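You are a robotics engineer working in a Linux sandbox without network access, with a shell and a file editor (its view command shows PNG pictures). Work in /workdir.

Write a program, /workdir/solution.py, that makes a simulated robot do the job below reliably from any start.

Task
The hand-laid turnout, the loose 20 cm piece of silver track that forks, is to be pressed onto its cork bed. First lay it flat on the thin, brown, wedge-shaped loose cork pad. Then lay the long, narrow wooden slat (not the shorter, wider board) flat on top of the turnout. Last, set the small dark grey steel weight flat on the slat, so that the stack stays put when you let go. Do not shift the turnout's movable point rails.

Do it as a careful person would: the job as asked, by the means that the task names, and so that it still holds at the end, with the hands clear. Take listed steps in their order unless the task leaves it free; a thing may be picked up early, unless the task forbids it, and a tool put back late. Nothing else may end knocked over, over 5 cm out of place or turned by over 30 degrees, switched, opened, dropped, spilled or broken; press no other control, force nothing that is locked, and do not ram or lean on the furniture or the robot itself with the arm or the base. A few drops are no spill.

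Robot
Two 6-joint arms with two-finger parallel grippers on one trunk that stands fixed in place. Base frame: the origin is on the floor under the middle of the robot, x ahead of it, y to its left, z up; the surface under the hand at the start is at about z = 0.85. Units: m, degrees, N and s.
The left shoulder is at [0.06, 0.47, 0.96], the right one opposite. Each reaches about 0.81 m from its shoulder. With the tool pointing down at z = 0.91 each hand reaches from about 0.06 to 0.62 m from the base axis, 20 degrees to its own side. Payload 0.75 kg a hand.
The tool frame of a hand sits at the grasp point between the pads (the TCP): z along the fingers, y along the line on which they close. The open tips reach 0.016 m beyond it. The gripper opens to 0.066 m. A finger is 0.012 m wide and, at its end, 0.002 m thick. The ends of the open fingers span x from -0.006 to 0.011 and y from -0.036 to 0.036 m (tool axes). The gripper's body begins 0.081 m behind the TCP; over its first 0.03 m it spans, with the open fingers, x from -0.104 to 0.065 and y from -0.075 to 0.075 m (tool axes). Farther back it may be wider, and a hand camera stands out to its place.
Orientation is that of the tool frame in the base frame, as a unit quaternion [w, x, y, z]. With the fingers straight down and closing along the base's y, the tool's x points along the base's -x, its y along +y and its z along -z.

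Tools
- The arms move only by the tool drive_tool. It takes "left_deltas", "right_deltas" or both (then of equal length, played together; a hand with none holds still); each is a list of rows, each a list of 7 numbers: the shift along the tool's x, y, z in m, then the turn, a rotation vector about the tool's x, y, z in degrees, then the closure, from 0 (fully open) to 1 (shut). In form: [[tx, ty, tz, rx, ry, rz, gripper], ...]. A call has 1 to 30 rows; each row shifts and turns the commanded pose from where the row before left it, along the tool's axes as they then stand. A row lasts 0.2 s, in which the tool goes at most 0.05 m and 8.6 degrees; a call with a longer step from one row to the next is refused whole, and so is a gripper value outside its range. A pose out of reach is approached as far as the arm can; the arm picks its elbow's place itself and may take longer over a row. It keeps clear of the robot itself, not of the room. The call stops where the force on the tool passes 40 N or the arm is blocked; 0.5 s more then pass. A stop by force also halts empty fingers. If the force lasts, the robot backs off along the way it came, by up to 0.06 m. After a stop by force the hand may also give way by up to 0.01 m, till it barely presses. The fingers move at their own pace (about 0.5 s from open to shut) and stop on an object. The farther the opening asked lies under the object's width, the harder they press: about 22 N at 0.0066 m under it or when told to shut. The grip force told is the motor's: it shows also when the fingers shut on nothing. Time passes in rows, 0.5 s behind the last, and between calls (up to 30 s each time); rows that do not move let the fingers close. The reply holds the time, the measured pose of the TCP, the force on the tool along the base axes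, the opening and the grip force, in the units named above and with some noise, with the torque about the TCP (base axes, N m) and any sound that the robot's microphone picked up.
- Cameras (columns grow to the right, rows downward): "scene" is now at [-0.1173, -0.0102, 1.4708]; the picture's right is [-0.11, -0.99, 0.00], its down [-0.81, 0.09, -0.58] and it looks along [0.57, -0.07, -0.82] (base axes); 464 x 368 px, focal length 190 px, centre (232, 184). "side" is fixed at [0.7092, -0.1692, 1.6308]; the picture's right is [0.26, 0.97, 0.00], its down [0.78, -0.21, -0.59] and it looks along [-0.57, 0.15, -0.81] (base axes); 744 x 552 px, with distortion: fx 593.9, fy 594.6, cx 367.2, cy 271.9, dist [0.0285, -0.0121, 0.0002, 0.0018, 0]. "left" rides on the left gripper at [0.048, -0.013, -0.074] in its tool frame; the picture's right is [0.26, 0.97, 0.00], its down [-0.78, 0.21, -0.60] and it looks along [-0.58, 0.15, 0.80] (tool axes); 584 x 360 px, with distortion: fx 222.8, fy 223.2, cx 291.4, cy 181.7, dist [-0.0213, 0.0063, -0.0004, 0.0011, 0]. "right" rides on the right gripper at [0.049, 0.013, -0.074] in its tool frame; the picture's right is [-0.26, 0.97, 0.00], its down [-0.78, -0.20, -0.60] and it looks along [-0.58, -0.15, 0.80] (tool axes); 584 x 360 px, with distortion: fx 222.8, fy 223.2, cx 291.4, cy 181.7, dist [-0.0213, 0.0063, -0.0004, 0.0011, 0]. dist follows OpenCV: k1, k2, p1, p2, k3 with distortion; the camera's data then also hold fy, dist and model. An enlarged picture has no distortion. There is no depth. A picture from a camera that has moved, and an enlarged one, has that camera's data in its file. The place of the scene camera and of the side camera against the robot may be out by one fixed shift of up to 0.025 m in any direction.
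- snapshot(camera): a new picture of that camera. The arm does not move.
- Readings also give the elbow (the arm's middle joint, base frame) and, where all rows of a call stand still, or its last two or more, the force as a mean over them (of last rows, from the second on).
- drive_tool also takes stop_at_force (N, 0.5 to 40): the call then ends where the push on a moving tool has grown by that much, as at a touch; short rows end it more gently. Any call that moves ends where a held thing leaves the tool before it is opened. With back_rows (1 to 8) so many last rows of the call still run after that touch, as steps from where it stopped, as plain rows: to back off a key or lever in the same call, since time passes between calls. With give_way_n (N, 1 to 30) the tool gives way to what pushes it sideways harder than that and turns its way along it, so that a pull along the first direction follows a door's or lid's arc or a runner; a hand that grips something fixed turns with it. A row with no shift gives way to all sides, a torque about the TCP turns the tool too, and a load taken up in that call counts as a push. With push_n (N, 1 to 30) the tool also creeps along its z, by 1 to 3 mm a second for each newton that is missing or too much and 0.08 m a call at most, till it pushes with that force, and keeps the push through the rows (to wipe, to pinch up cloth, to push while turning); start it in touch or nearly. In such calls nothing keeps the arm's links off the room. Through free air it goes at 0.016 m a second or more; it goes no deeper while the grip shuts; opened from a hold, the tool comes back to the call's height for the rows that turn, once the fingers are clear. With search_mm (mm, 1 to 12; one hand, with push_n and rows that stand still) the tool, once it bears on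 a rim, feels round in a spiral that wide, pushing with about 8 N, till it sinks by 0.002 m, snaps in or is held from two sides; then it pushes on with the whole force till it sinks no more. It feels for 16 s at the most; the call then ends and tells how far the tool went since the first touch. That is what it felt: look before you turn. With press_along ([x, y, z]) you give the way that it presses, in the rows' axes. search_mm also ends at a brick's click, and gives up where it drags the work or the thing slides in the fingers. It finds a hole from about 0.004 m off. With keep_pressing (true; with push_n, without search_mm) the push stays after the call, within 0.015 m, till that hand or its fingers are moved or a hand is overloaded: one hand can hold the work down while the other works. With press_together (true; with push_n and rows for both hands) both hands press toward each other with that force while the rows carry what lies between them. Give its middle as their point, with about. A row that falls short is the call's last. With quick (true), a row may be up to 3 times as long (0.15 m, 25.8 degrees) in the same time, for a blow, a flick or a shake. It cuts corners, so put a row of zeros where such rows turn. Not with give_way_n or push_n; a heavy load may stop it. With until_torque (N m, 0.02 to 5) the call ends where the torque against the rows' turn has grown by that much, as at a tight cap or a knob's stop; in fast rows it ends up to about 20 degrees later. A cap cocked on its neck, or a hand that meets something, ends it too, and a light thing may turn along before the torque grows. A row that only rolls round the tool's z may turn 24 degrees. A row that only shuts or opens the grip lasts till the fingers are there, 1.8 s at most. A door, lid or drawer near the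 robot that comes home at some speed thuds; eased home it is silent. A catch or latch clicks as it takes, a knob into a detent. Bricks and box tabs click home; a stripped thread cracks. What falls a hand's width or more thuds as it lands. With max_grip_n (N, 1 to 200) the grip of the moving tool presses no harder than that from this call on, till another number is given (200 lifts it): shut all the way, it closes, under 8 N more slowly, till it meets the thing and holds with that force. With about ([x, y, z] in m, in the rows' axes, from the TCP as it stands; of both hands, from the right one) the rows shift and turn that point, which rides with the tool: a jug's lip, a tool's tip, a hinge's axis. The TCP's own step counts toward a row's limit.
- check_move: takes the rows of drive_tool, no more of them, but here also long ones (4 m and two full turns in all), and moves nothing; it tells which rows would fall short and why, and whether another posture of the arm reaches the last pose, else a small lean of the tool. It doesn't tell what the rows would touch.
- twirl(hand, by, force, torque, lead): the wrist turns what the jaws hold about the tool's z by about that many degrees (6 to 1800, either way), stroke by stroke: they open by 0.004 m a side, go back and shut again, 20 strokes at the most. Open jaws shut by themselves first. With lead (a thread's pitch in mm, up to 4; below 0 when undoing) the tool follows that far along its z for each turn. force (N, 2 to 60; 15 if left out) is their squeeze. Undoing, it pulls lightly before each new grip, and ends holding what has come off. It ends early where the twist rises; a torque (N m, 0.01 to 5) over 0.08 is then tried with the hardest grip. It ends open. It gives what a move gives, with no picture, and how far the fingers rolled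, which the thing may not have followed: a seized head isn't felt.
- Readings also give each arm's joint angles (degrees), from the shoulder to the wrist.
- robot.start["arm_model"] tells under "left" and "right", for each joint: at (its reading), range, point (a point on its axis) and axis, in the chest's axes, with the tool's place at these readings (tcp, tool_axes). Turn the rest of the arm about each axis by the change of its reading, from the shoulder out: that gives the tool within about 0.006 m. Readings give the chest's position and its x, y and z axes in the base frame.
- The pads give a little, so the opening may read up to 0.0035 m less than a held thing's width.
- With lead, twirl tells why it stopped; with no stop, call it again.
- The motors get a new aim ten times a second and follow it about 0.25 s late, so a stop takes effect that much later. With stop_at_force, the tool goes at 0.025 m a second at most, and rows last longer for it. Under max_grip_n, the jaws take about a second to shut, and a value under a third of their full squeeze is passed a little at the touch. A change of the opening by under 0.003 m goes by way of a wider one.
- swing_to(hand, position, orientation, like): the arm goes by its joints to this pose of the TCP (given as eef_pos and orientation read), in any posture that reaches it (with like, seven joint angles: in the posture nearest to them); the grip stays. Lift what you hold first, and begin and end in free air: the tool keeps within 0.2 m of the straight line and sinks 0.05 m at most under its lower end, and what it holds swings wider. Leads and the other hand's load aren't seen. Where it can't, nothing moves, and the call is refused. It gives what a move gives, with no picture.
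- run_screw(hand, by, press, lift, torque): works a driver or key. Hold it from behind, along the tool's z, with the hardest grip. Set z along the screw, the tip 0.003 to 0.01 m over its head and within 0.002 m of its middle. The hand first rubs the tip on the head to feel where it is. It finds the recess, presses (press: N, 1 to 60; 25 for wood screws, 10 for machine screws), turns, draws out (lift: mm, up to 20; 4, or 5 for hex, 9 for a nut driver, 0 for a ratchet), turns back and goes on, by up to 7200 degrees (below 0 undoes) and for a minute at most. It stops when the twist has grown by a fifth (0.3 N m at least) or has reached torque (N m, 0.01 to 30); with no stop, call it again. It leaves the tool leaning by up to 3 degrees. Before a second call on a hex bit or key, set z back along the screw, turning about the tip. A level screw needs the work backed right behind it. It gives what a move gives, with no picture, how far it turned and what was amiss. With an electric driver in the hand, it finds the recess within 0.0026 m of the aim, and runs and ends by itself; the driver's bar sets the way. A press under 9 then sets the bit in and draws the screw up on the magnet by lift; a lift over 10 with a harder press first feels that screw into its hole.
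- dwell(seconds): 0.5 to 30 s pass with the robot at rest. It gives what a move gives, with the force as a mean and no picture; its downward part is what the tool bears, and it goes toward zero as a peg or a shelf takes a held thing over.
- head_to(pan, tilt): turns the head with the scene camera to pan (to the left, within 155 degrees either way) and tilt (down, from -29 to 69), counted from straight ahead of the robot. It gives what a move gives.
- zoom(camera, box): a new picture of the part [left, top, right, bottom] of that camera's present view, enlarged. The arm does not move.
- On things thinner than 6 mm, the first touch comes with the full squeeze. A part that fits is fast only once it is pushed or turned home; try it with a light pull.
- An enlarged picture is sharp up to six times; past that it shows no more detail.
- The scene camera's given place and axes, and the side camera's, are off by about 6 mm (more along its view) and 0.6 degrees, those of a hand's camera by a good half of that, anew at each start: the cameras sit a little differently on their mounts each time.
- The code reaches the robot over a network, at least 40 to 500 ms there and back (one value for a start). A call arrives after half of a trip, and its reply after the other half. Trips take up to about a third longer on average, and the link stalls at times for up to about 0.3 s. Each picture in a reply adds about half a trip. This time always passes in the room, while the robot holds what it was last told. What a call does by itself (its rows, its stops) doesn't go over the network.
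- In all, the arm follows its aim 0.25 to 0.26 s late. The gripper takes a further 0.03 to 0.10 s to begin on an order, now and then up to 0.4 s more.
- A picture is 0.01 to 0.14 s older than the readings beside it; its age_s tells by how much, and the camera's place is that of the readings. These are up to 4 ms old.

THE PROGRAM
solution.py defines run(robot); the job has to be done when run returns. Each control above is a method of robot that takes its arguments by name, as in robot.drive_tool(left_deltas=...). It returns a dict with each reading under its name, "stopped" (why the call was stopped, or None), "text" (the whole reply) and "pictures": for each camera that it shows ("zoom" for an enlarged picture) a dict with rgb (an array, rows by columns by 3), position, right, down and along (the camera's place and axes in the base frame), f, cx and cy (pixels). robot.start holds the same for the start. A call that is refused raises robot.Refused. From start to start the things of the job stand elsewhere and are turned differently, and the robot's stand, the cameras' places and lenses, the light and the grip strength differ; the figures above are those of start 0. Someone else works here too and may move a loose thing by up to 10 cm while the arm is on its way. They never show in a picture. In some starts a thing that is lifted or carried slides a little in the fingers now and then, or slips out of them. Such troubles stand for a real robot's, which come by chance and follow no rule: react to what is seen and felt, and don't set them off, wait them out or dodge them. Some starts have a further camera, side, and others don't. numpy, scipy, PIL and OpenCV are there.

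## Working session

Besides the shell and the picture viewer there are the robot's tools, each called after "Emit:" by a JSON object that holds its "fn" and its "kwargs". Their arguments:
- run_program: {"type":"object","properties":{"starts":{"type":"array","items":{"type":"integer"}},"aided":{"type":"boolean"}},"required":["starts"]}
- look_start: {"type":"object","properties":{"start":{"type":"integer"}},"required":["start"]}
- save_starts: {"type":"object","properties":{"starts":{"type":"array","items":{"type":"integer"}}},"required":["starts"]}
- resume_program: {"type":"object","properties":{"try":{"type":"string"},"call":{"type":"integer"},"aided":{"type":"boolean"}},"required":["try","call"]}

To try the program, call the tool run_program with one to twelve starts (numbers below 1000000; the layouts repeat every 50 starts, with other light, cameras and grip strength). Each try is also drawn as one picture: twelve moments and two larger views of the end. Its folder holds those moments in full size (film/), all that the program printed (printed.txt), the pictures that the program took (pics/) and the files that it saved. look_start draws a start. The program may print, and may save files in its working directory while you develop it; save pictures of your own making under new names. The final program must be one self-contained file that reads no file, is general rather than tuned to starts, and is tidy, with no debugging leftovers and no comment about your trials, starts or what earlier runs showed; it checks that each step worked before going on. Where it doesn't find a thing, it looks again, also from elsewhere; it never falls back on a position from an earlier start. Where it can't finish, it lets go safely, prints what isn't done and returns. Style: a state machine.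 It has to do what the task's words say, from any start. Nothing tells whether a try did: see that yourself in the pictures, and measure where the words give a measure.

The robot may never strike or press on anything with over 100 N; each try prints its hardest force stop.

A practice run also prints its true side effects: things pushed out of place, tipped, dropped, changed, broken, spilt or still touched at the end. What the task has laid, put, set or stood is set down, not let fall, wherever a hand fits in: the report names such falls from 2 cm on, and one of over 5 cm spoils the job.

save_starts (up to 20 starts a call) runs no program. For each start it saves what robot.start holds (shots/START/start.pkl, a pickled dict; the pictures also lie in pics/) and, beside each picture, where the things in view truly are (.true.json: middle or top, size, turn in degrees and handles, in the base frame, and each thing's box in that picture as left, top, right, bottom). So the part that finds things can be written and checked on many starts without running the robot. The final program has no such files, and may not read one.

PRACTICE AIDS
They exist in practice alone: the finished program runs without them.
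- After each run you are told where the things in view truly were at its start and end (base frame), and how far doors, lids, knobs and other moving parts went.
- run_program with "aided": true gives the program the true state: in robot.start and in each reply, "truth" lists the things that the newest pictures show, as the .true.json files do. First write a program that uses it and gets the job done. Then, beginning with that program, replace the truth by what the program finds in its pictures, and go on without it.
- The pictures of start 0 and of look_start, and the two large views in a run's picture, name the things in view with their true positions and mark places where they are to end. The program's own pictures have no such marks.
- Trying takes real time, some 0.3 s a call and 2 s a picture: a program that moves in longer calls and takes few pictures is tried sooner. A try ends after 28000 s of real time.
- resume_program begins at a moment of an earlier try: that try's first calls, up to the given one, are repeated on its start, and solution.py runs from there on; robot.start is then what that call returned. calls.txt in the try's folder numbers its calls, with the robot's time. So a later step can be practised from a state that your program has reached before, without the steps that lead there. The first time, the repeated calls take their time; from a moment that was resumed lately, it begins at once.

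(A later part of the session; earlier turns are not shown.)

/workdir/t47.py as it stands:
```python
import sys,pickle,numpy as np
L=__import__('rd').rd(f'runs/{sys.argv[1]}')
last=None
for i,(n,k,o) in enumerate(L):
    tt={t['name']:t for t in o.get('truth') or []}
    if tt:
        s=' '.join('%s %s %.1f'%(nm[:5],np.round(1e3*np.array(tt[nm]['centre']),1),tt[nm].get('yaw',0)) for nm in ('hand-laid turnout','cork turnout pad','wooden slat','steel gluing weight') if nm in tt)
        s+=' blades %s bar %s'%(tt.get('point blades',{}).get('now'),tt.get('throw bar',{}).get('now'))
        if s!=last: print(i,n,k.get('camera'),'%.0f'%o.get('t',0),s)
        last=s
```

```bash
cd /workdir; sed -n '/^257 .*find weight/,/^268 /p' runs/022_start53/trace.txt | cut -c1-140; python3 t47.py 022_start53 2>/dev/null | awk '$1>=251 && $1<=268' | cut -c1-200;  sed -n '/^ 79 .*find weight/,/^143 /p' runs/022_start55/trace.txt | grep -E "find (s|w)|confirm|grasped|landed|squeeze" | cut -c1-140; python3 t47.py 022_start55 2>/dev/null | awk '$1>=73 && $1<=135' | cut -c1-20,88-200 | tail -12
```

```text
257 407.3    find weight None 0.66
257 407.3    find slat (array([ 290.07, -109.4 ,  850.  ]), np.float64(81.2)) 0.78
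257 407.3    find turnout None 0.66
257 407.3    find cork pad None 0.66
257 407.3 decide
257 407.3 PLAN slat right offset 0.015 flip 0 pitch 0 spot [ 0.34 -0.25  0.85] 60 cost 81.4 
257 407.3 approach
259 417.3    look [-0.05  0.21 -0.19] [-0.03 -0.06  0.05] False
259 417.3    confirm slat [-1.5  -0.68 -0.41] score 0.86 share 0.67
261 420.9    look [-0.34  0.03  0.14] [0.1  0.05 0.06] False
261 420.9    confirm slat [-2.48 -0.75 -0.31] score 0.86 share 0.65
261 420.9    settle [ -0.48  -1.57 -26.65] [-0.86  0.48 -0.42]
261 420.9 grasp
261 420.9    footing [-9.93  0.   -0.  ] [0. 6.]
262 423.6    down 22.7 [-0.55  2.18 26.06] [ 0.58 -0.3  -0.01]
263 425.2    down 18.7 [-0.14  2.38 25.96] [ 0.66 -0.39 -0.16]
264 427.3    down 14.7 [ 0.61  2.45 26.36] [ 1.36 -0.69  0.04]
265 429.7    down 10.7 [ 1.14  2.73 26.35] [ 1.67 -0.88  0.06]
266 432.6    down 7.1 [ 1.26  3.34 26.48] [ 1.9  -0.83  0.24]
267 436.4 TROUBLE right arm: stopped in row 13 (right hand): the force on the tool passed its limit at 40 N (the readings are from after the
267 436.4 recover
267 436.4 let_go
270 440.9 survey
272 440.9    find weight None 0.66
272 440.9    find slat (array([ 285.97, -108.29,  856.  ]), np.float64(81.2)) 0.78
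272 440.9    find turnout None 0.66
272 440.9    find cork pad None 0.66
272 440.9 decide
272 440.9 PLAN slat right offset 0.015 flip 0 pitch -8 spot [ 0.34 -0.25  0.85] 60 cost 83.9 
272 440.9 approach
274 450.9    look [ 0.33  0.07 -0.01] [-0.17 -0.03  0.03] False
274 450.9    confirm slat [-0.9  -0.75 -0.51] score 0.84 share 0.74
276 454.7    look [-0.43  0.25 -0.08] [ 0.07  0.03 -0.02] False
276 454.7    confirm slat [-2.33 -0.9  -0.61] score 0.83 share 0.66
276 454.7    settle [  0.41  -2.29 -26.96] [-1.33  0.31 -0.4 ]
276 454.7 grasp
276 454.7    footing [-9.93  0.   -0.  ] [0. 6.]
277 457.4    down 23.0 [-0.64  2.59 26.14] [ 0.7  -0.27  0.04]
278 459.1    down 19.0 [-0.44  2.59 26.04] [ 0.7  -0.29 -0.04]
279 461.2    down 15.0 [-0.2   2.65 26.03] [ 1.45 -0.65  0.43]
280 463.6    down 11.0 [ 0.21  2.55 25.92] [ 1.54 -0.75  0.28]
281 466.5    down 7.3 [ 0.63  2.85 25.94] [ 1.86 -0.78  0.3 ]
282 469.6    down 4.9 [ 1.05  3.02 26.22] [ 2.24 -1.06  0.34]
283 472.9 TROUBLE right arm: stopped in row 13 (right hand): the force on the tool passed its limit at 40 N (the readings are from after the
283 472.9 recover
283 472.9 let_go
286 478.1 survey
288 478.1    find weight (array([268.29, -99.81, 850.  ]), np.float64(74.5)) 0.67
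288 478.1    find slat (array([ 289.8 , -108.58,  856.  ]), np.float64(78.5)) 0.86
288 478.1    find turnout None 0.66
288 478.1    find cork pad None 0.66
288 478.1 decide
288 478.1 PLAN weight right offset 0.0 flip 0 pitch -8 spot [ 0.37 -0.15  0.85] 60 cost 421.7 
288 478.1 approach
290 486.3    look [0.35 0.01 0.11] [ 0.06 -0.05 -0.03] False
290 486.3    confirm weight [0.6 6.6 1.2] score 0.64 share 1.00
292 489.2    look [-0.17 -0.29  0.01] [0.01 0.03 0.04] False
292 489.2    confirm weight [ 1.2  -4.95 -1.55] score 0.62 share 1.00
292 489.2    settle [  5.44   0.15 -22.68] [ 0.6  -0.27 -1.84]
293 491.8    settle [ -1.02   0.68 -20.3 ] [ 0.24 -0.14  0.38]
294 493.0    settle [  0.28  -0.59 -22.71] [ 0.02 -0.02  0.62]
294 493.0 grasp
294 493.0    footing [ 0.  0. -0.] [ 0. 10.]
295 494.4    down 18.7 [-0.36  1.28 20.53] [ 0.55 -0.11  0.02]
296 495.9    down 14.7 [-2.17 -1.27  8.62] [-0.45  0.44  0.19]
297 497.3    down 4.6 [-1.26 -0.95  2.63] [-0.68  0.53  0.01]
298 498.5    down 1.1 [-0.02  0.34  0.24] [0.01 0.19 0.08]
299 500.5    pinch 7 19.9 0.6
300 502.1    pinch 7 19.9 6.0
301 503.1    squeeze 19.3 32.2
301 503.1 TROUBLE the weight is not properly between the fingers
301 503.1 recover
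301 503.1 let_go
304 508.1 survey
306 508.1    find weight (array([ 271.99, -100.76,  850.  ]), np.float64(74.0)) 0.68
306 508.1    find slat (array([ 292.49, -109.28,  856.  ]), np.float64(76.6)) 0.85
306 508.1    find turnout None 0.66
306 508.1    find cork pad None 0.66
306 508.1 decide
306 508.1 PLAN weight right offset 0.0 flip 180 pitch 24 spot [ 0.36 -0.24  0.86] 90 cost 228.0 endwise
306 508.1 approach
308 514.7    look [ 0.61  0.3  -0.31] [-0.17  0.   -0.09] False
308 514.7    confirm weight [-0.45  0.    0.  ] score 0.68 share 1.00
310 517.8    look [ 0.09  0.16 -0.04] [-0.   -0.09 -0.  ] False
310 517.8    confirm weight [-0.68  2.78 -1.55] score 0.56 share 1.00
310 517.8    settle [ -2.07   2.   -26.5 ] [ 0.2   0.07 -1.15]
311 520.0    settle [ -2.06   1.12 -22.32] [ 0.47  0.17 -0.03]
312 521.0    settle [  0.21   0.95 -18.77] [-0.02  0.03  0.02]
313 522.2    settle [  1.43   0.21 -23.75] [-0.17 -0.07  0.09]
314 523.3    settle [  0.13   0.31 -24.44] [-0.16  0.04  0.08]
314 523.3 grasp
314 523.3    footing [ 0.  0. -0.] [ 0. 10.]
315 524.7    down 20.4 [-0.11  2.22 19.92] [0.28 0.41 0.27]
316 526.1    down 15.9 [-0.1  -0.45 14.71] [ 0.1   0.06 -0.37]
317 527.5    down 10.7 [ 0.22 -1.    9.02] [-0.37  0.    0.09]
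318 528.8    down 5.5 [-0.27 -0.21  5.06] [-0.48  0.15  0.18]
319 529.8    down 3.2 [-0.41 -0.06  2.08] [ 0.11 -0.1  -0.08]
320 530.9    down 1.0 [-0.4   0.43  0.99] [ 0.22 -0.12 -0.06]
321 531.9    down -0.0 [ 0.1  -0.25 -0.59] [ 0.13  0.03 -0.08]
322 533.7    pinch 7 50.0 6.7
323 534.7    squeeze 49.1 31.4
323 534.7    grasped [ 0.78 -1.85 -2.19] [-0.    0.02 -0.59]
325 536.6    look [-0.03  0.1   0.31] [ 0.02  0.01 -0.09] False
325 536.6 transport
325 536.6    way 1.24 direct 1.26 (-30+30j) 0.75
325 536.6    travel [34, 34, 43]
328 543.1    look [-0.18 -0.36 -0.63] [0.12 0.12 0.09] False
328 543.1    settle [-0.13  1.93 -8.87] [ 0.18 -0.24  0.19]
329 545.4    settle [ 0.58  0.63 -6.47] [ 0.14 -0.11 -0.02]
329 545.4 set_down
330 546.4    down 3.0 [-0.48  0.08  2.18] [-0.15  0.11  0.01]
331 547.5    down 1.2 [-0.58  0.29 -0.12] [-0.24  0.35  0.14]
331 547.5    landed [-0.71  0.16  1.98] [-0.24  0.35  0.14]
331 547.5 let_go
334 552.6 survey
336 552.6    find weight (array([ 367.23, -238.68,  850.  ]), np.float64(88.3)) 0.89
336 552.6    find slat (array([ 292.44, -109.12,  856.  ]), np.float64(76.5)) 0.88
336 552.6    find turnout None 0.66
336 552.6    find cork pad None 0.66
336 552.6 decide
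336 552.6 PLAN slat right offset 0.015 flip 0 pitch 8 spot [ 0.47 -0.14  0.85] 45 cost 85.6 
336 552.6 approach
338 562.6    look [ 0.4   0.17 -0.23] [-0.05 -0.03  0.  ] False
338 562.6    confirm slat [-1.35 -3.07 -2.81] score 0.90 share 0.61
340 566.2    look [-0.17 -0.12  0.27] [ 0.01 -0.04 -0.09] False
340 566.2    confirm slat [-3.  0.  0.] score 0.90 share 0.65
340 566.2    settle [  0.03   0.13 -13.11] [0.02 0.05 0.08]
341 568.5    settle [ 0.59 -0.16 -8.62] [0.03 0.06 0.1 ]
341 568.5 grasp
341 568.5    footing [-5.71  0.   -0.  ] [3. 6.]
342 569.8    down 5.7 [-0.15 -0.83  3.74] [-0.    0.1  -0.27]
343 571.1    down 1.8 [0.88 0.04 2.83] [ 0.13 -0.1  -0.12]
344 572.4    rub 0.0 -0.6
345 573.4    down -0.6 [ 0.69 -0.44  0.15] [-0.01  0.09 -0.29]
346 574.8    rub 0.1 -0.3
347 575.8    down -1.6 [-0.39 -0.14 -1.14] [0.06 0.13 0.12]
348 576.6    rub 0.2 -0.1
349 577.6    down -2.6 [-0.2  -0.67 -1.37] [-0.06 -0.1   0.1 ]
350 579.0    rub 0.1 0.7
351 580.2    down -3.6 [ 1.32 -1.35 -1.66] [ 0.05 -0.02 -0.14]
352 581.5    rub 0.1 0.2
353 582.7    down -4.6 [ 2.14 -1.25 -1.85] [ 0.22 -0.03 -0.3 ]
354 584.1    rub 0.0 -0.3
355 585.3    down -5.6 [ 2.22 -0.98 -1.28] [ 0.1  -0.27 -0.16]
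356 586.1    rub 0.1 -0.2
357 587.7    pinch 7 31.7 7.4
358 588.7    squeeze 31.0 31.8
358 588.7    grasped [ 0.54  0.79 -1.68] [ 0.21 -0.46  0.09]
360 590.6    look [-0.02  0.14 -0.11] [-0.04 -0.    0.14] False
360 590.6 transport
360 590.6    way 2.00 direct 2.10 (60+0j) 1.0
360 590.6    travel [45, 45, 45]
363 596.6    look [-0.12 -0.08 -0.25] [-0.    0.19 -0.05] False
363 596.6    settle [  0.44   1.2  -10.37] [ 0.13 -0.29  0.02]
364 598.6    settle [ 0.24  0.62 -6.77] [ 0.1  -0.18 -0.06]
364 598.6 set_down
365 599.8    down 4.5 [-0.54 -0.31  3.98] [-0.14  0.27  0.1 ]
366 600.8    down 2.5 [-0.04  0.09  2.38] [-0.14  0.27  0.09]
367 601.8    down 1.4 [-0.04  0.09  2.28] [-0.14  0.27  0.09]
368 602.9    down 0.4 [0.71 1.03 2.39] [ 0.47 -0.34  0.07]
369 604.1    down -0.6 [0.3  0.75 2.69] [ 0.4  -0.11 -0.28]
369 604.1    landed [0.27 0.91 2.59] [ 0.4  -0.11 -0.28]
369 604.1 let_go
372 609.2 survey
374 609.2    find weight (array([ 367.23, -238.68,  850.  ]), np.float64(88.3)) 0.89
374 609.2    find slat (array([ 468.53, -142.74,  850.  ]), np.float64(45.5)) 0.87
374 609.2    find turnout (array([ 311.11, -112.37,  850.  ]), np.float64(67.5)) 0.81
374 609.2    find cork pad (array([ 297.83, -111.04,  850.  ]), np.float64(77.3)) 0.84
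374 609.2 decide
374 609.2 PLAN turnout right offset 0.042 flip 0 pitch 0 spot [ 0.37 -0.09  0.85] 75 cost 56.0 
374 609.2 approach
376 617.7    look [-0.06 -0.03 -0.19] [ 0.07 -0.18 -0.07] False
376 617.7    confirm turnout [-0.68 -2.4  -0.21] score 0.85 share 0.58
378 621.2    look [-0.24 -0.18 -0.19] [0.08 0.09 0.1 ] False
378 621.2    confirm turnout [-0.45 -0.38  0.3 ] score 0.86 share 0.57
378 621.2    settle [ -1.09   0.22 -13.13] [-0.06 -0.13  0.22]
379 623.7    settle [ 0.7  -0.87 -9.33] [-0.18  0.07  0.1 ]
379 623.7 grasp
379 623.7    footing [ 6.07 -0.13  0.  ] [3. 0.]
380 624.9    down 6.2 [-1.19 -0.38  6.35] [0.1  0.27 0.06]
381 626.2    down 4.1 [ 1.4  -1.07  2.2 ] [-0.18  0.08  0.06]
382 627.4    down 0.8 [ 0.5  -0.08  1.6 ] [-0.12 -0.02  0.21]
383 628.7    rub 0.0 0.3
384 629.8    down -0.2 [0.6  0.3  0.68] [-0.11 -0.27  0.03]
385 631.1    rub 0.8 0.2
386 632.1    down -1.2 [-0.49  0.82  0.92] [ 0.03 -0.05  0.03]
387 633.5    rub 0.0 -0.3
388 634.7    down -2.2 [-1.08  2.01  0.74] [ 0.17 -0.08 -0.07]
389 636.0    rub 0.0 -0.7
390 637.5    down -3.2 [-1.46  2.03  1.08] [ 0.4   0.2  -0.14]
391 638.8    rub 0.1 -0.6
392 640.0    pinch 7 28.9 9.1
393 640.8    squeeze 28.4 32.7
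393 640.8    grasped [ 1.84  0.3  -0.01] [ 0.26 -0.44 -0.16]
394 642.5 TROUBLE right arm: stopped in row 6 (right hand): the held thing left the tool; the commanded pose is now the measured one
394 642.5 recover
394 642.5 let_go
397 647.5 survey
399 647.5    find weight (array([ 367.23, -238.68,  850.  ]), np.float64(88.3)) 0.89
399 647.5    find slat (array([ 468.53, -142.74,  850.  ]), np.float64(45.5)) 0.87
399 647.5    find turnout (array([ 302.81, -110.97,  850.  ]), np.float64(77.5)) 0.80
399 647.5    find cork pad (array([ 297.7 , -111.63,  850.  ]), np.float64(77.3)) 0.83
399 647.5 decide
399 647.5 PLAN slat right offset 0.0 flip 0 pitch 0 seat [ 0.3  -0.11  0.86] 78 cost 0.1 
399 647.5 approach
401 655.4    look [0.25 0.34 0.57] [-0.04  0.    0.02] False
401 655.4    confirm slat [-0.    0.52  0.  ] score 0.89 share 0.76
403 659.4    look [ 0.07 -0.54 -0.26] [0.04 0.05 0.04] False
403 659.4    confirm slat [-0.    0.52  0.  ] score 0.86 share 0.73
403 659.4    settle [ -0.61   0.12 -14.25] [-0.   -0.1   0.05]
404 661.8    settle [-0.32  0.71 -8.85] [-0.15 -0.03  0.09]
404 661.8 grasp
404 661.8    footing [ 0.  0. -0.] [0. 0.]
405 663.1    down 5.9 [-0.69 -1.19  3.86] [0.14 0.03 0.09]
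406 664.3    down 1.9 [-1.4  -0.18  0.96] [-0.1   0.3   0.24]
407 665.6    rub 0.1 0.2
408 666.9    down 0.3 [-1.2   0.02  0.77] [-0.1   0.3  -0.01]
409 668.2    rub 0.1 0.1
410 669.2    down -0.7 [ 1.52 -1.68  0.53] [ 0.03 -0.02 -0.28]
411 670.5    rub 0.4 0.3
412 671.8    down -1.7 [ 1.9  -1.68  0.41] [-0.22  0.   -0.37]
413 672.6    rub 0.0 -0.3
414 673.8    down -2.7 [ 1.9  -1.49  0.51] [-0.18 -0.1  -0.12]
415 675.1    rub 0.0 0.1
416 676.6    down -3.7 [ 1.7  -1.3   0.51] [-0.13 -0.21 -0.17]
417 677.9    rub 0.1 -0.1
418 679.5    pinch 7 31.5 5.9
419 680.3    squeeze 30.9 31.3
419 680.3    grasped [-2.1   2.7   0.39] [0.09 0.14 0.24]
421 682.1    look [-0.16  0.19  0.11] [-0.12 -0.08 -0.05] False
421 682.1 transport
421 682.1    way 2.28 direct 2.52 (60+30j) 0.75
421 682.1    way 0.83 direct 1.20 (-30+90j) 0.75
421 682.1    way 0.83 direct 1.20 (-30+90j) 0.75
421 682.1    travel [44, 44, 44]
423 687.2    look [ 0.11  0.13 -0.26] [ 0.02 -0.01 -0.01] False
423 687.2    confirm turnout [-1.13 -5.17 -0.51] score 0.78 share 0.31
423 687.2    way 0.63 direct 0.63 0j 0.5
423 687.2    travel [44, 44, 44]
426 691.9    look [-0.26  0.06 -0.05] [ 0.03 -0.01  0.04] False
426 691.9    settle [ -1.54  -0.51 -14.46] [-0.19  0.18  0.09]
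427 694.4    settle [ 0.13 -0.7  -8.57] [-0.18  0.19  0.12]
427 694.4 set_down
428 695.4    down 3.7 [ 0.38 -0.47  2.87] [ 0.04 -0.02 -0.13]
429 696.4    down 1.6 [ 0.37 -0.76  1.87] [-0.2   0.09 -0.13]
430 697.4    down 0.6 [ 0.68 -0.57  1.26] [-0.13 -0.   -0.13]
431 698.5    down -0.4 [ 0.17 -0.36  0.17] [-0.2   0.09  0.03]
431 698.5    landed [ 0.15 -0.42  3.18] [-0.2   0.09  0.03]
431 698.5 let_go
434 703.4 survey
436 703.4    find weight (array([ 367.23, -238.68,  850.  ]), np.float64(88.3)) 0.89
436 703.4    find slat (array([ 310.19, -114.58,  850.  ]), np.float64(76.8)) 0.89
436 703.4    find turnout None 0.66
436 703.4    find cork pad None 0.66
436 703.4 decide
436 703.4 PLAN slat right offset -0.03 flip 0 pitch 0 spot [ 0.47 -0.14  0.85] 45 cost 58.3 
436 703.4 approach
438 715.6    look [0.33 0.22 0.25] [-0.02  0.03  0.01] False
438 715.6    confirm slat [-1.42 -0.3  -0.36] score 0.91 share 0.92
440 719.5    look [-0.19 -0.1   0.15] [-0.06 -0.05 -0.09] False
440 719.5    confirm slat [-0.98 -0.37 -0.46] score 0.91 share 0.88
440 719.5    settle [  0.62   0.26 -16.07] [0.17 0.34 0.15]
441 722.2    settle [-0.56  0.6  -7.92] [ 0.08 -0.27 -0.15]
441 722.2 grasp
441 722.2    footing [5.71 0.   0.  ] [3. 0.]
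442 723.4    down 5.3 [-0.42  0.77  6.22] [ 0.12 -0.    0.12]
443 724.6    down 3.5 [-1.01 -0.03  3.92] [ 0.12 -0.01  0.1 ]
444 725.6    down 2.3 [-1.52 -0.61  1.02] [-0.29  0.29 -0.36]
445 726.9    rub 0.8 -0.1
446 728.5    down -0.2 [-2.32 -0.01  1.13] [-0.2   0.36 -0.36]
447 729.8    rub 0.2 -0.4
448 731.0    down -1.2 [-2.1   0.3   1.26] [-0.    0.5  -0.21]
449 732.4    rub 0.0 -0.8
450 733.6    down -2.2 [-1.89  0.18  0.84] [ 0.04  0.24 -0.22]
451 734.9    rub 0.1 -0.7
452 736.4    down -3.2 [-2.1   0.17  0.93] [-0.05  0.18 -0.22]
453 737.7    rub 0.0 -1.1
454 739.1    pinch 7 31.6 7.2
455 739.9    squeeze 30.7 32.8
455 739.9    grasped [ 2.62 -1.17  0.27] [ 0.22 -0.53  0.16]
457 741.7    look [ 0.34 -0.14  0.1 ] [ 0.12  0.06 -0.04] False
457 741.7 transport
457 741.7    way 1.01 direct 1.19 (30+30j) 0.25
457 741.7    travel [32, 32, 30]
460 747.5    look [0.14 0.21 0.08] [-0.1   0.01  0.08] False
460 747.5    settle [  0.25   1.33 -13.63] [ 0.12  0.07 -0.11]
461 750.0    settle [-0.56  1.03 -8.23] [0.13 0.08 0.02]
461 750.0 set_down
462 751.2    down 5.5 [ 0.55 -0.93  5.42] [-0.28 -0.02 -0.03]
463 752.5    down 3.6 [ 0.36 -1.11  2.55] [-0.26  0.24 -0.19]
464 753.5    down 1.3 [ 0.09 -0.03  0.48] [ 0.18  0.05 -0.32]
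464 753.5    landed [ 0.19 -0.09  0.52] [ 0.18  0.05 -0.32]
464 753.5 let_go
467 758.6 survey
469 758.6    find weight (array([ 367.23, -238.68,  850.  ]), np.float64(88.5)) 0.89
< truncated lines 296-618 >
...t [ 0.3  -0.11  0.86] 77 cost 0.1 
700 1117.3 approach
702 1125.0    look [-0.25 -0.19  0.14] [-0.01 -0.02 -0.02] False
702 1125.0    confirm slat [-0.    0.52  0.  ] score 0.89 share 0.76
704 1128.8    look [-0.33 -0.17 -0.73] [-0.04  0.01  0.01] False
704 1128.8    confirm slat [-0.3   0.52  0.05] score 0.86 share 0.73
704 1128.8    settle [ -0.16  -0.42 -11.43] [ 0.14 -0.11 -0.04]
705 1130.9    settle [-0.67  0.59 -9.31] [0.05 0.1  0.03]
705 1130.9 grasp
705 1130.9    footing [ 0.  0. -0.] [0. 0.]
706 1132.1    down 6.2 [ 0.18 -1.1   5.6 ] [-0.01 -0.21 -0.06]
707 1133.3    down 3.5 [ 0.66 -0.58  2.61] [-0.29  0.17 -0.05]
708 1134.4    down 1.4 [ 0.98 -0.49  1.61] [-0.1  -0.   -0.06]
709 1135.7    rub 0.1 0.5
710 1136.7    down -0.8 [ 1.69 -1.69  0.1 ] [-0.06 -0.11 -0.18]
711 1138.0    rub 0.0 -0.3
712 1139.3    down -1.8 [ 2.29 -1.9   0.18] [-0.12 -0.27  0.18]
713 1140.1    rub 0.0 -0.3
714 1141.3    down -2.8 [ 2.4  -1.9  -0.01] [ 0.03 -0.33  0.32]
715 1142.2    rub 0.0 0.0
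716 1143.6    down -3.8 [ 2.2  -1.71 -0.11] [ 0.07 -0.44  0.16]
717 1144.9    rub 0.1 0.0
718 1146.3    pinch 7 31.3 8.2
719 1147.4    squeeze 31.0 31.7
719 1147.4    grasped [-1.21  1.98  0.13] [ 0.28 -0.34  0.31]
721 1149.2    look [ 0.64 -0.    0.55] [ 0.16 -0.03  0.04] False
721 1149.2 transport
721 1149.2    way 2.28 direct 2.49 (60+30j) 0.5
721 1149.2    way 0.80 direct 1.18 60j 0.0
721 1149.2    way 0.80 direct 1.18 60j 0.0
721 1149.2    travel [24, 24, 24]
723 1153.7    look [-0.01  0.12  0.11] [-0.01 -0.02 -0.05] False
723 1153.7    confirm turnout [-3.    0.07  0.59] score 0.90 share 0.26
723 1153.7    way 0.65 direct 0.65 0j 0.5
723 1153.7    travel [30, 30, 30]
726 1157.8    look [-0.05  0.24 -0.02] [-0.2  -0.04  0.02] False
726 1157.8    settle [ -0.33  -0.03 -13.67] [ 0.1   0.01 -0.2 ]
727 1160.2    settle [-0.07 -0.01 -7.87] [ 0.11  0.02 -0.17]
727 1160.2 set_down
728 1161.2    down 3.2 [0.19 0.1  3.57] [-0.11 -0.02  0.17]
729 1162.3    down 2.2 [-0.4  -0.8   1.97] [-0.12 -0.03  0.15]
730 1163.3    down 1.0 [-1.19 -0.93  0.15] [-0.15 -0.19 -0.27]
730 1163.3    landed [-1.16 -0.97  3.15] [-0.15 -0.19 -0.27]
730 1163.3 let_go
733 1168.2 survey
735 1168.2    find weight (array([ 367.23, -238.68,  850.  ]), np.float64(88.5)) 0.90
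735 1168.2    find slat (array([ 298.76, -112.48,  850.  ]), np.float64(76.5)) 0.90
735 1168.2    find turnout None 0.66
735 1168.2    find cork pad None 0.66
735 1168.2 decide
735 1168.2 PLAN weight right offset 0.0 flip 0 pitch 8 seat [ 0.3  -0.11  0.86] 77 cost 4.3 
735 1168.2 approach
737 1176.0    look [-0.02 -0.26 -0.43] [0.04 0.16 0.02] False
737 1176.0    confirm weight [-1.05 -1.2   0.52] score 0.91 share 1.00
739 1179.5    look [-0.21  0.01 -0.3 ] [ 0.03 -0.11 -0.08] False
739 1179.5    confirm weight [-1.43 -1.05  0.34] score 0.89 share 1.00
739 1179.5    settle [ -0.32  -0.03 -29.1 ] [-0.26  0.29 -0.05]
740 1182.0    settle [  0.06   0.48 -22.49] [ 0.07 -0.04  0.12]
740 1182.0 grasp
740 1182.0    footing [0. 0. 0.] [0. 0.]
741 1183.4    down 18.5 [-0.23 -0.7  19.19] [-0.08  0.03 -0.14]
742 1184.8    down 14.5 [ 0.7  -0.33 14.79] [-0.17  0.11 -0.15]
743 1186.2    down 10.5 [ 0.64 -0.46 11.08] [-0.19  0.1  -0.17]
744 1187.8    down 7.0 [0.02 0.23 7.13] [0.22 0.12 0.38]
745 1189.0    down 4.7 [-0.18  0.05  4.67] [ 0.02 -0.32 -0.25]
746 1190.0    down 3.1 [0.55 1.06 3.7 ] [ 0.19 -0.17 -0.07]
747 1191.3    down 2.1 [1.37 1.34 2.81] [ 0.27 -0.26 -0.09]
748 1192.5    down 1.1 [ 0.39 -0.33  1.22] [ 0.27  0.05 -0.07]
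749 1193.5    down 0.1 [-0.32 -0.62  0.32] [ 0.11  0.22 -0.06]
750 1195.4    pinch 7 25.0 6.3
751 1196.7    squeeze 24.6 32.5
751 1196.7    grasped [-0.85 -0.04 -1.51] [-0.23  0.24 -0.14]
753 1198.5    look [0.12 0.01 0.26] [0.02 0.1  0.1 ] False
753 1198.5    in fingers -1.0 0.5 0.83
753 1198.5 transport
753 1198.5    way 0.33 direct 1.27 (-90-90j) 0.25
753 1198.5    way 0.10 direct 0.10 0j 0.5
753 1198.5    way 0.10 direct 0.10 0j 0.5
753 1198.5    travel [24, 24, 24]
755 1202.2    look [0.01 0.18 0.26] [ 0.   -0.12 -0.12] False
755 1202.2    in fingers 0.0 0.0 0.82
755 1202.2    confirm slat [2.1  0.23 0.26] score 0.94 share 0.15
755 1202.2    way 0.44 direct 0.44 0j 0.5
755 1202.2    travel [34, 34, 34]
756 1205.3 INJECT drop weight [ -9.21 -12.1   20.96]
757 1206.3 TROUBLE INJECT
757 1206.3 recover
757 1206.3 let_go
760 1211.4 survey
762 1211.4    find weight None 0.66
762 1211.4    find slat (array([ 304.18, -115.82,  850.  ]), np.float64(79.5)) 0.87
762 1211.4    find turnout (array([ 291.97, -106.13,  853.  ]), np.float64(75.7)) 0.72
762 1211.4    find cork pad None 0.66
762 1211.4 decide
762 1211.4 PLAN slat right offset 0.03 flip 0 pitch 0 spot [ 0.36 -0.23  0.85] 60 cost 118.2 
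762 1211.4 approach
764 1224.2    look [-0.24 -0.23  0.15] [-0.14 -0.05  0.05] False
764 1224.2    confirm slat [ 0.    0.3  -0.56] score 0.91 share 0.61
766 1227.8    look [-0.05 -0.02  0.04] [ 0.12 -0.06  0.1 ] False
766 1227.8    confirm slat [ 0.07  0.3  -0.56] score 0.90 share 0.60
766 1227.8    settle [  1.1    0.53 -13.27] [ 0.03  0.1  -0.21]
767 1230.3    settle [ 0.55  0.71 -8.59] [ 0.02 -0.06 -0.19]
767 1230.3 grasp
767 1230.3    footing [ 5.71 -0.    0.  ] [6. 3.]
768 1231.5    down 5.7 [-0.74 -1.18  4.59] [-0.4   0.33  0.21]
769 1232.7    down 2.7 [1.   0.41 2.59] [-0.02  0.05  0.17]
770 1233.8    down 1.6 [0.9  0.31 2.39] [-0.02  0.05  0.17]
771 1234.6    rub 0.0 -0.1
772 1235.8    down 0.6 [-1.27  0.61 -0.5 ] [ 0.03  0.13 -0.26]
773 1237.1    rub 0.0 0.2
774 1238.3    down -2.0 [-1.78 -0.57 -1.8 ] [-0.35  0.4  -0.24]
775 1239.7    rub 0.0 -0.5
776 1240.7    down -3.3 [-0.85  0.52 -2.  ] [ 0.02  0.12 -0.5 ]
777 1242.0    rub 0.1 -0.5
778 1243.2    down -4.3 [-1.34  0.71 -2.1 ] [ 0.19  0.1  -0.36]
779 1244.8    rub 0.1 -0.1
780 1246.0    down -5.3 [-1.65  1.22 -2.09] [ 0.11  0.19 -0.35]
781 1247.3    rub 0.0 -0.5
782 1248.7    down -6.3 [-0.83  1.22 -2.08] [ 0.34  0.09 -0.53]
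783 1250.0    rub 0.0 -0.6
784 1253.5    pinch 7 32.1 5.4
785 1254.3    squeeze 31.0 29.7
785 1254.3    grasped [ 0.9   2.4  -1.89] [ 0.81 -0.28 -0.32]
787 1256.1    look [ 0.14 -0.12  0.05] [-0.01  0.12 -0.06] False
787 1256.1 transport
787 1256.1    way 1.60 direct 1.63 30j 1.0
787 1256.1    travel [45, 45, 45]
790 1261.6    look [ 0.06 -0.1  -0.47] [0.08 0.11 0.03] False
790 1261.6    settle [ -0.01   0.85 -13.11] [-0.08  0.01  0.1 ]
791 1263.7    settle [-0.42  0.15 -9.22] [-0.01 -0.09  0.27]
791 1263.7 set_down
792 1265.0    down 6.1 [0.32 1.02 5.4 ] [-0.14 -0.13  0.12]
793 1266.2    down 3.3 [0.65 0.63 3.12] [ 0.05 -0.03 -0.14]
794 1267.2    down 2.0 [0.06 0.24 2.33] [ 0.1   0.13 -0.15]
795 1268.2    down 1.0 [0.17 0.14 2.23] [ 0.15  0.03 -0.15]
796 1269.5    down 0.0 [0.17 0.14 2.23] [ 0.15  0.03 -0.21]
797 1270.7    down -1.0 [0.27 0.14 2.23] [ 0.15  0.03 -0.21]
797 1270.7    landed [0.15 0.24 2.16] [ 0.15  0.03 -0.21]
797 1270.7 let_go
800 1275.6 survey
802 1275.6    find weight None 0.66
802 1275.6    find slat (array([ 360.96, -225.11,  850.  ]), np.float64(59.5)) 0.90
802 1275.6    find turnout (array([ 295.64, -104.66,  850.  ]), np.float64(75.3)) 0.80
802 1275.6    find cork pad (array([ 295.39, -109.97,  850.  ]), np.float64(77.1)) 0.76
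802 1275.6 decide
802 1275.6 PLAN slat right offset 0.0 flip 0 pitch 0 seat [ 0.29 -0.11  0.86] 76 cost 0.0 
802 1275.6 approach
804 1283.4    look [-0.14  0.35  0.34] [-0.14 -0.1  -0.04] False
804 1283.4    confirm slat [0.53 0.67 0.26] score 0.91 share 0.76
806 1287.3    look [-0.33 -0.1  -0.13] [ 0.15 -0.   -0.01] False
806 1287.3    confirm slat [ 0.53  0.52 -0.05] score 0.89 share 0.73
806 1287.3    settle [ -1.    -0.9  -14.34] [-0.09  0.17 -0.1 ]
807 1289.5    settle [ 0.17  0.11 -9.33] [-0.08  0.18 -0.07]
807 1289.5 grasp
807 1289.5    footing [0. 0. 0.] [0. 0.]
808 1290.7    down 6.2 [-0.55 -0.29  5.84] [-0.1   0.12  0.06]
809 1292.0    down 3.8 [-0.54 -0.58  3.44] [-0.21  0.31  0.05]
810 1293.0    down 2.2 [0.4  0.37 1.34] [ 0.16 -0.14  0.03]
811 1294.3    rub 0.0 -0.2
812 1295.3    down -0.4 [ 0.8  -0.83  0.83] [ 0.06 -0.2   0.03]
813 1296.7    rub 0.3 -0.4
814 1298.0    down -1.4 [ 1.02 -1.12  0.74] [ 0.16 -0.15  0.28]
815 1298.9    rub 0.9 -0.4
816 1300.1    down -2.4 [ 2.11 -1.23  0.92] [ 0.12 -0.3   0.28]
817 1301.4    rub 0.3 0.4
818 1302.9    down -3.4 [ 2.02 -1.34  0.72] [ 0.18 -0.41  0.44]
819 1303.7    rub 0.5 0.1
820 1305.3    pinch 7 31.7 7.7
821 1306.3    squeeze 31.0 30.4
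821 1306.3    grasped [-2.59  1.88  0.48] [0.3  0.07 0.54]
823 1308.2    look [ 0.18 -0.08  0.04] [-0.02  0.08 -0.04] False
823 1308.2 transport
823 1308.2    way 1.41 direct 1.92 (-30-120j) 0.0
823 1308.2    way 0.92 direct 0.96 30j 0.25
823 1308.2    way 0.92 direct 0.96 30j 0.25
823 1308.2    travel [45, 45, 45]
825 1312.0    look [-0.07  0.16 -0.13] [-0.09 -0.07  0.02] False
825 1312.0    confirm turnout [-0.3  -3.6  -0.76] score 0.88 share 0.30
825 1312.0    way 0.95 direct 0.95 0j 0.5
825 1312.0    travel [45, 45, 45]
828 1316.5    look [0.05 0.03 0.27] [ 0.03  0.06 -0.  ] False
828 1316.5    settle [ -0.75  -0.38 -13.97] [-0.11  0.08 -0.34]
829 1319.1    settle [ 0.14  0.5  -8.57] [ 0.27 -0.21  0.16]
829 1319.1 set_down
830 1320.2    down 3.7 [0.28 0.18 3.56] [-0.07 -0.07 -0.17]
831 1321.2    down 2.3 [-0.51  0.17  2.96] [-0.07 -0.07 -0.18]
832 1322.2    down 1.3 [0.01 0.18 1.57] [ 0.09 -0.09 -0.19]
833 1323.3    down 0.3 [0.01 0.18 0.26] [-0.08 -0.07 -0.19]
833 1323.3    landed [0.02 0.16 3.26] [-0.08 -0.07 -0.19]
833 1323.3 let_go
836 1328.2 survey
838 1328.2    find weight None 0.66
838 1328.2    find slat (array([ 299.83, -108.32,  850.  ]), np.float64(74.6)) 0.91
838 1328.2    find turnout None 0.66
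838 1328.2    find cork pad None 0.66
838 1328.2 look_around
840 1334.3    look [ 0.05  0.37 -0.82] [-0.05  0.08  0.02] False
840 1334.3    find weight None 0.66
842 1338.1    look [ 0.05 -0.15  0.37] [ 0.02 -0.06  0.07] False
842 1338.1    find weight None 0.66
844 1341.4    look [0.13 0.23 0.15] [-0.11  0.08 -0.02] False
844 1341.4    find weight None 0.66
846 1346.1    look [-0.35  0.01  0.04] [ 0.   -0.07 -0.04] False
846 1346.1    find weight None 0.66
849 1352.0    look [-0.11  0.67 -0.31] [-0.19  0.01 -0.04] False
849 1352.0    find weight None 0.66
851 1355.8    look [ 0.04 -0.16  0.47] [0.09 0.01 0.07] False
851 1355.8    find weight None 0.66
853 1360.0    look [-0.01  0.18 -0.11] [-0.06  0.08 -0.05] False
853 1360.0    find weight (array([ 336.47, -131.01,  850.  ]), np.float64(69.1)) 0.70
854 1363.9 decide
854 1363.9 PLAN weight right offset 0.0 flip 0 pitch 0 seat [ 0.3  -0.11  0.86] 75 cost 7.9 
854 1363.9 approach
856 1367.0    look [0.09 0.14 0.09] [-0.01 -0.11  0.05] False
856 1367.0    confirm weight [1.95 1.2  2.41] score 0.62 share 1.00
858 1370.6    look [-0.14 -0.19 -0.1 ] [-0.06  0.11 -0.07] False
858 1370.6    confirm weight [2.55 5.25 2.23] score 0.60 share 1.00
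858 1370.6    settle [ -4.46   2.43 -28.25] [-0.16  0.19  2.13]
859 1373.5    settle [  0.26   0.35 -22.78] [ 0.09 -0.17 -0.14]
859 1373.5 grasp
859 1373.5    footing [0. 0. 0.] [0. 0.]
860 1374.9    down 18.8 [ 0.27  0.25 20.19] [0.07 0.14 0.22]
861 1376.4    down 14.8 [ 0.27 -0.09 14.65] [-0.23 -0.07  0.19]
862 1377.8    down 10.6 [-1.51  0.19 10.26] [-0.08 -0.1   0.07]
863 1379.0    down 6.7 [-0.88  0.32  5.59] [-0.1  0.3 -0.1]
864 1380.2    down 3.4 [0.24 0.81 4.28] [ 0.03  0.11 -0.27]
865 1381.5    down 2.2 [-0.75 -0.3   1.98] [ 0.03  0.1  -0.29]
866 1382.5    down 1.0 [-0.46 -0.4   0.87] [-0.13  0.13 -0.29]
867 1383.6    down -0.1 [-0.44 -0.3   0.08] [ 0.02  0.1  -0.3 ]
868 1385.4    pinch 7 20.5 0.1
869 1386.6    pinch 7 20.0 5.9
870 1387.6    squeeze 19.8 31.5
870 1387.6 TROUBLE the weight is not properly between the fingers
870 1387.6 recover
870 1387.6 let_go
873 1392.7 survey
875 1392.7    find weight None 0.66
875 1392.7    find slat (array([ 298.33, -108.05,  850.  ]), np.float64(73.9)) 0.92
875 1392.7    find turnout None 0.66
875 1392.7    find cork pad None 0.66
875 1392.7 report
251 drive_tool None 401 hand- [ 311. -115.  854.] -9.0 cork  [ 299. -117.  851.] 74.0 woode [ 302. -117.  858.] 77.0 steel [ 282. -118.  891.] 74.0 blades 0.0 bar 0.0
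252 drive_tool None 402 hand- [ 328. -122.  854.] -27.0 cork  [ 299. -117.  851.] 74.0 woode [ 294. -114.  857.] 80.0 steel [ 261. -112.  862.] 74.0 blades 0.0 bar 0.0
260 drive_tool None 421 hand- [ 328. -122.  854.] -27.0 cork  [ 299. -117.  851.] 74.0 woode [ 294. -114.  857.] 80.0 steel [ 261. -111.  862.] 74.0 blades 0.0 bar 0.0
262 drive_tool None 424 hand- [ 328. -122.  854.] -27.0 cork  [ 299. -117.  851.] 74.0 woode [ 294. -114.  857.] 80.0 steel [ 263. -111.  862.] 74.0 blades 0.0 bar 0.0
265 drive_tool None 430 hand- [ 328. -122.  854.] -27.0 cork  [ 299. -117.  851.] 74.0 woode [ 294. -114.  857.] 80.0 steel [ 264. -110.  862.] 74.0 blades 0.0 bar 0.0
266 drive_tool None 433 hand- [ 328. -122.  854.] -27.0 cork  [ 299. -117.  851.] 74.0 woode [ 294. -114.  857.] 80.0 steel [ 265. -109.  862.] 74.0 blades 0.0 bar 0.0
 79 139.9    find weight None 0.66
 79 139.9    find slat (array([280.28, 124.38, 850.  ]), np.float64(107.4)) 0.87
 81 154.6    confirm slat [ 1.73  6.68 -3.38] score 0.52 share 0.67
 85 158.9    find weight None 0.66
 85 158.9    find slat (array([280.28, 124.38, 850.  ]), np.float64(107.4)) 0.88
 87 172.6    confirm slat [ 2.78  6.45 -3.84] score 0.60 share 0.76
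 89 176.4    confirm slat [ 1.72 -1.43  1.43] score 0.51 share 0.77
 94 182.9    find weight None 0.66
 94 182.9    find slat (array([280.28, 124.38, 850.  ]), np.float64(107.4)) 0.87
 96 193.4    confirm slat [ 1.65  6.83 -3.38] score 0.53 share 0.65
100 198.1    find weight None 0.66
100 198.1    find slat (array([280.28, 124.38, 850.  ]), np.float64(107.4)) 0.88
102 212.2    confirm slat [ 2.33  6.75 -3.73] score 0.62 share 0.78
104 216.2    confirm slat [-1.73  1.2  -1.84] score 0.45 share 0.74
109 223.0    find weight None 0.66
109 223.0    find slat (array([280.2 , 124.45, 850.  ]), np.float64(107.4)) 0.87
111 235.5    confirm slat [ 2.33  6.53 -3.58] score 0.58 share 0.74
113 239.2    confirm slat [-4.58  1.2  -2.2 ] score 0.49 share 0.80
130 262.6    squeeze 31.1 31.0
130 262.6    grasped [3.41 0.27 0.84] [-0.63 -0.65  0.17]
138 276.6    landed [ 0.11 -0.   -0.36] [ 0.08 -0.06  0.23]
143 282.3    find weight (array([290.23,  44.48, 850.  ]), np.float64(3.6)) 0.90
73 drive_tool None 1woode [268. 138. 897.] 103.0 steel [288.  60. 860.] 4.0 blades 0.0 bar 0.0
74 drive_tool None 1woode [269. 138. 863.] 103.0 steel [288.  60. 860.] 4.0 blades 0.0 bar 0.0
129 drive_tool None  woode [273. 139. 863.] 101.0 steel [288.  60. 860.] 3.0 blades 0.0 bar 0.0
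131 drive_tool None  woode [271. 138. 887.] 101.0 steel [288.  60. 860.] 3.0 blades 0.0 bar 0.0
132 snapshot left 0 de [271. 137. 887.] 101.0 steel [288.  60. 860.] 3.0 blades 0.0 bar 0.0
133 drive_tool None  woode [356. -17. 886.] 72.0 steel [288.  60. 860.] 3.0 blades 0.0 bar 0.0
134 drive_tool None  woode [356. -18. 874.] 72.0 steel [288.  60. 860.] 3.0 blades 0.0 bar 0.0
```

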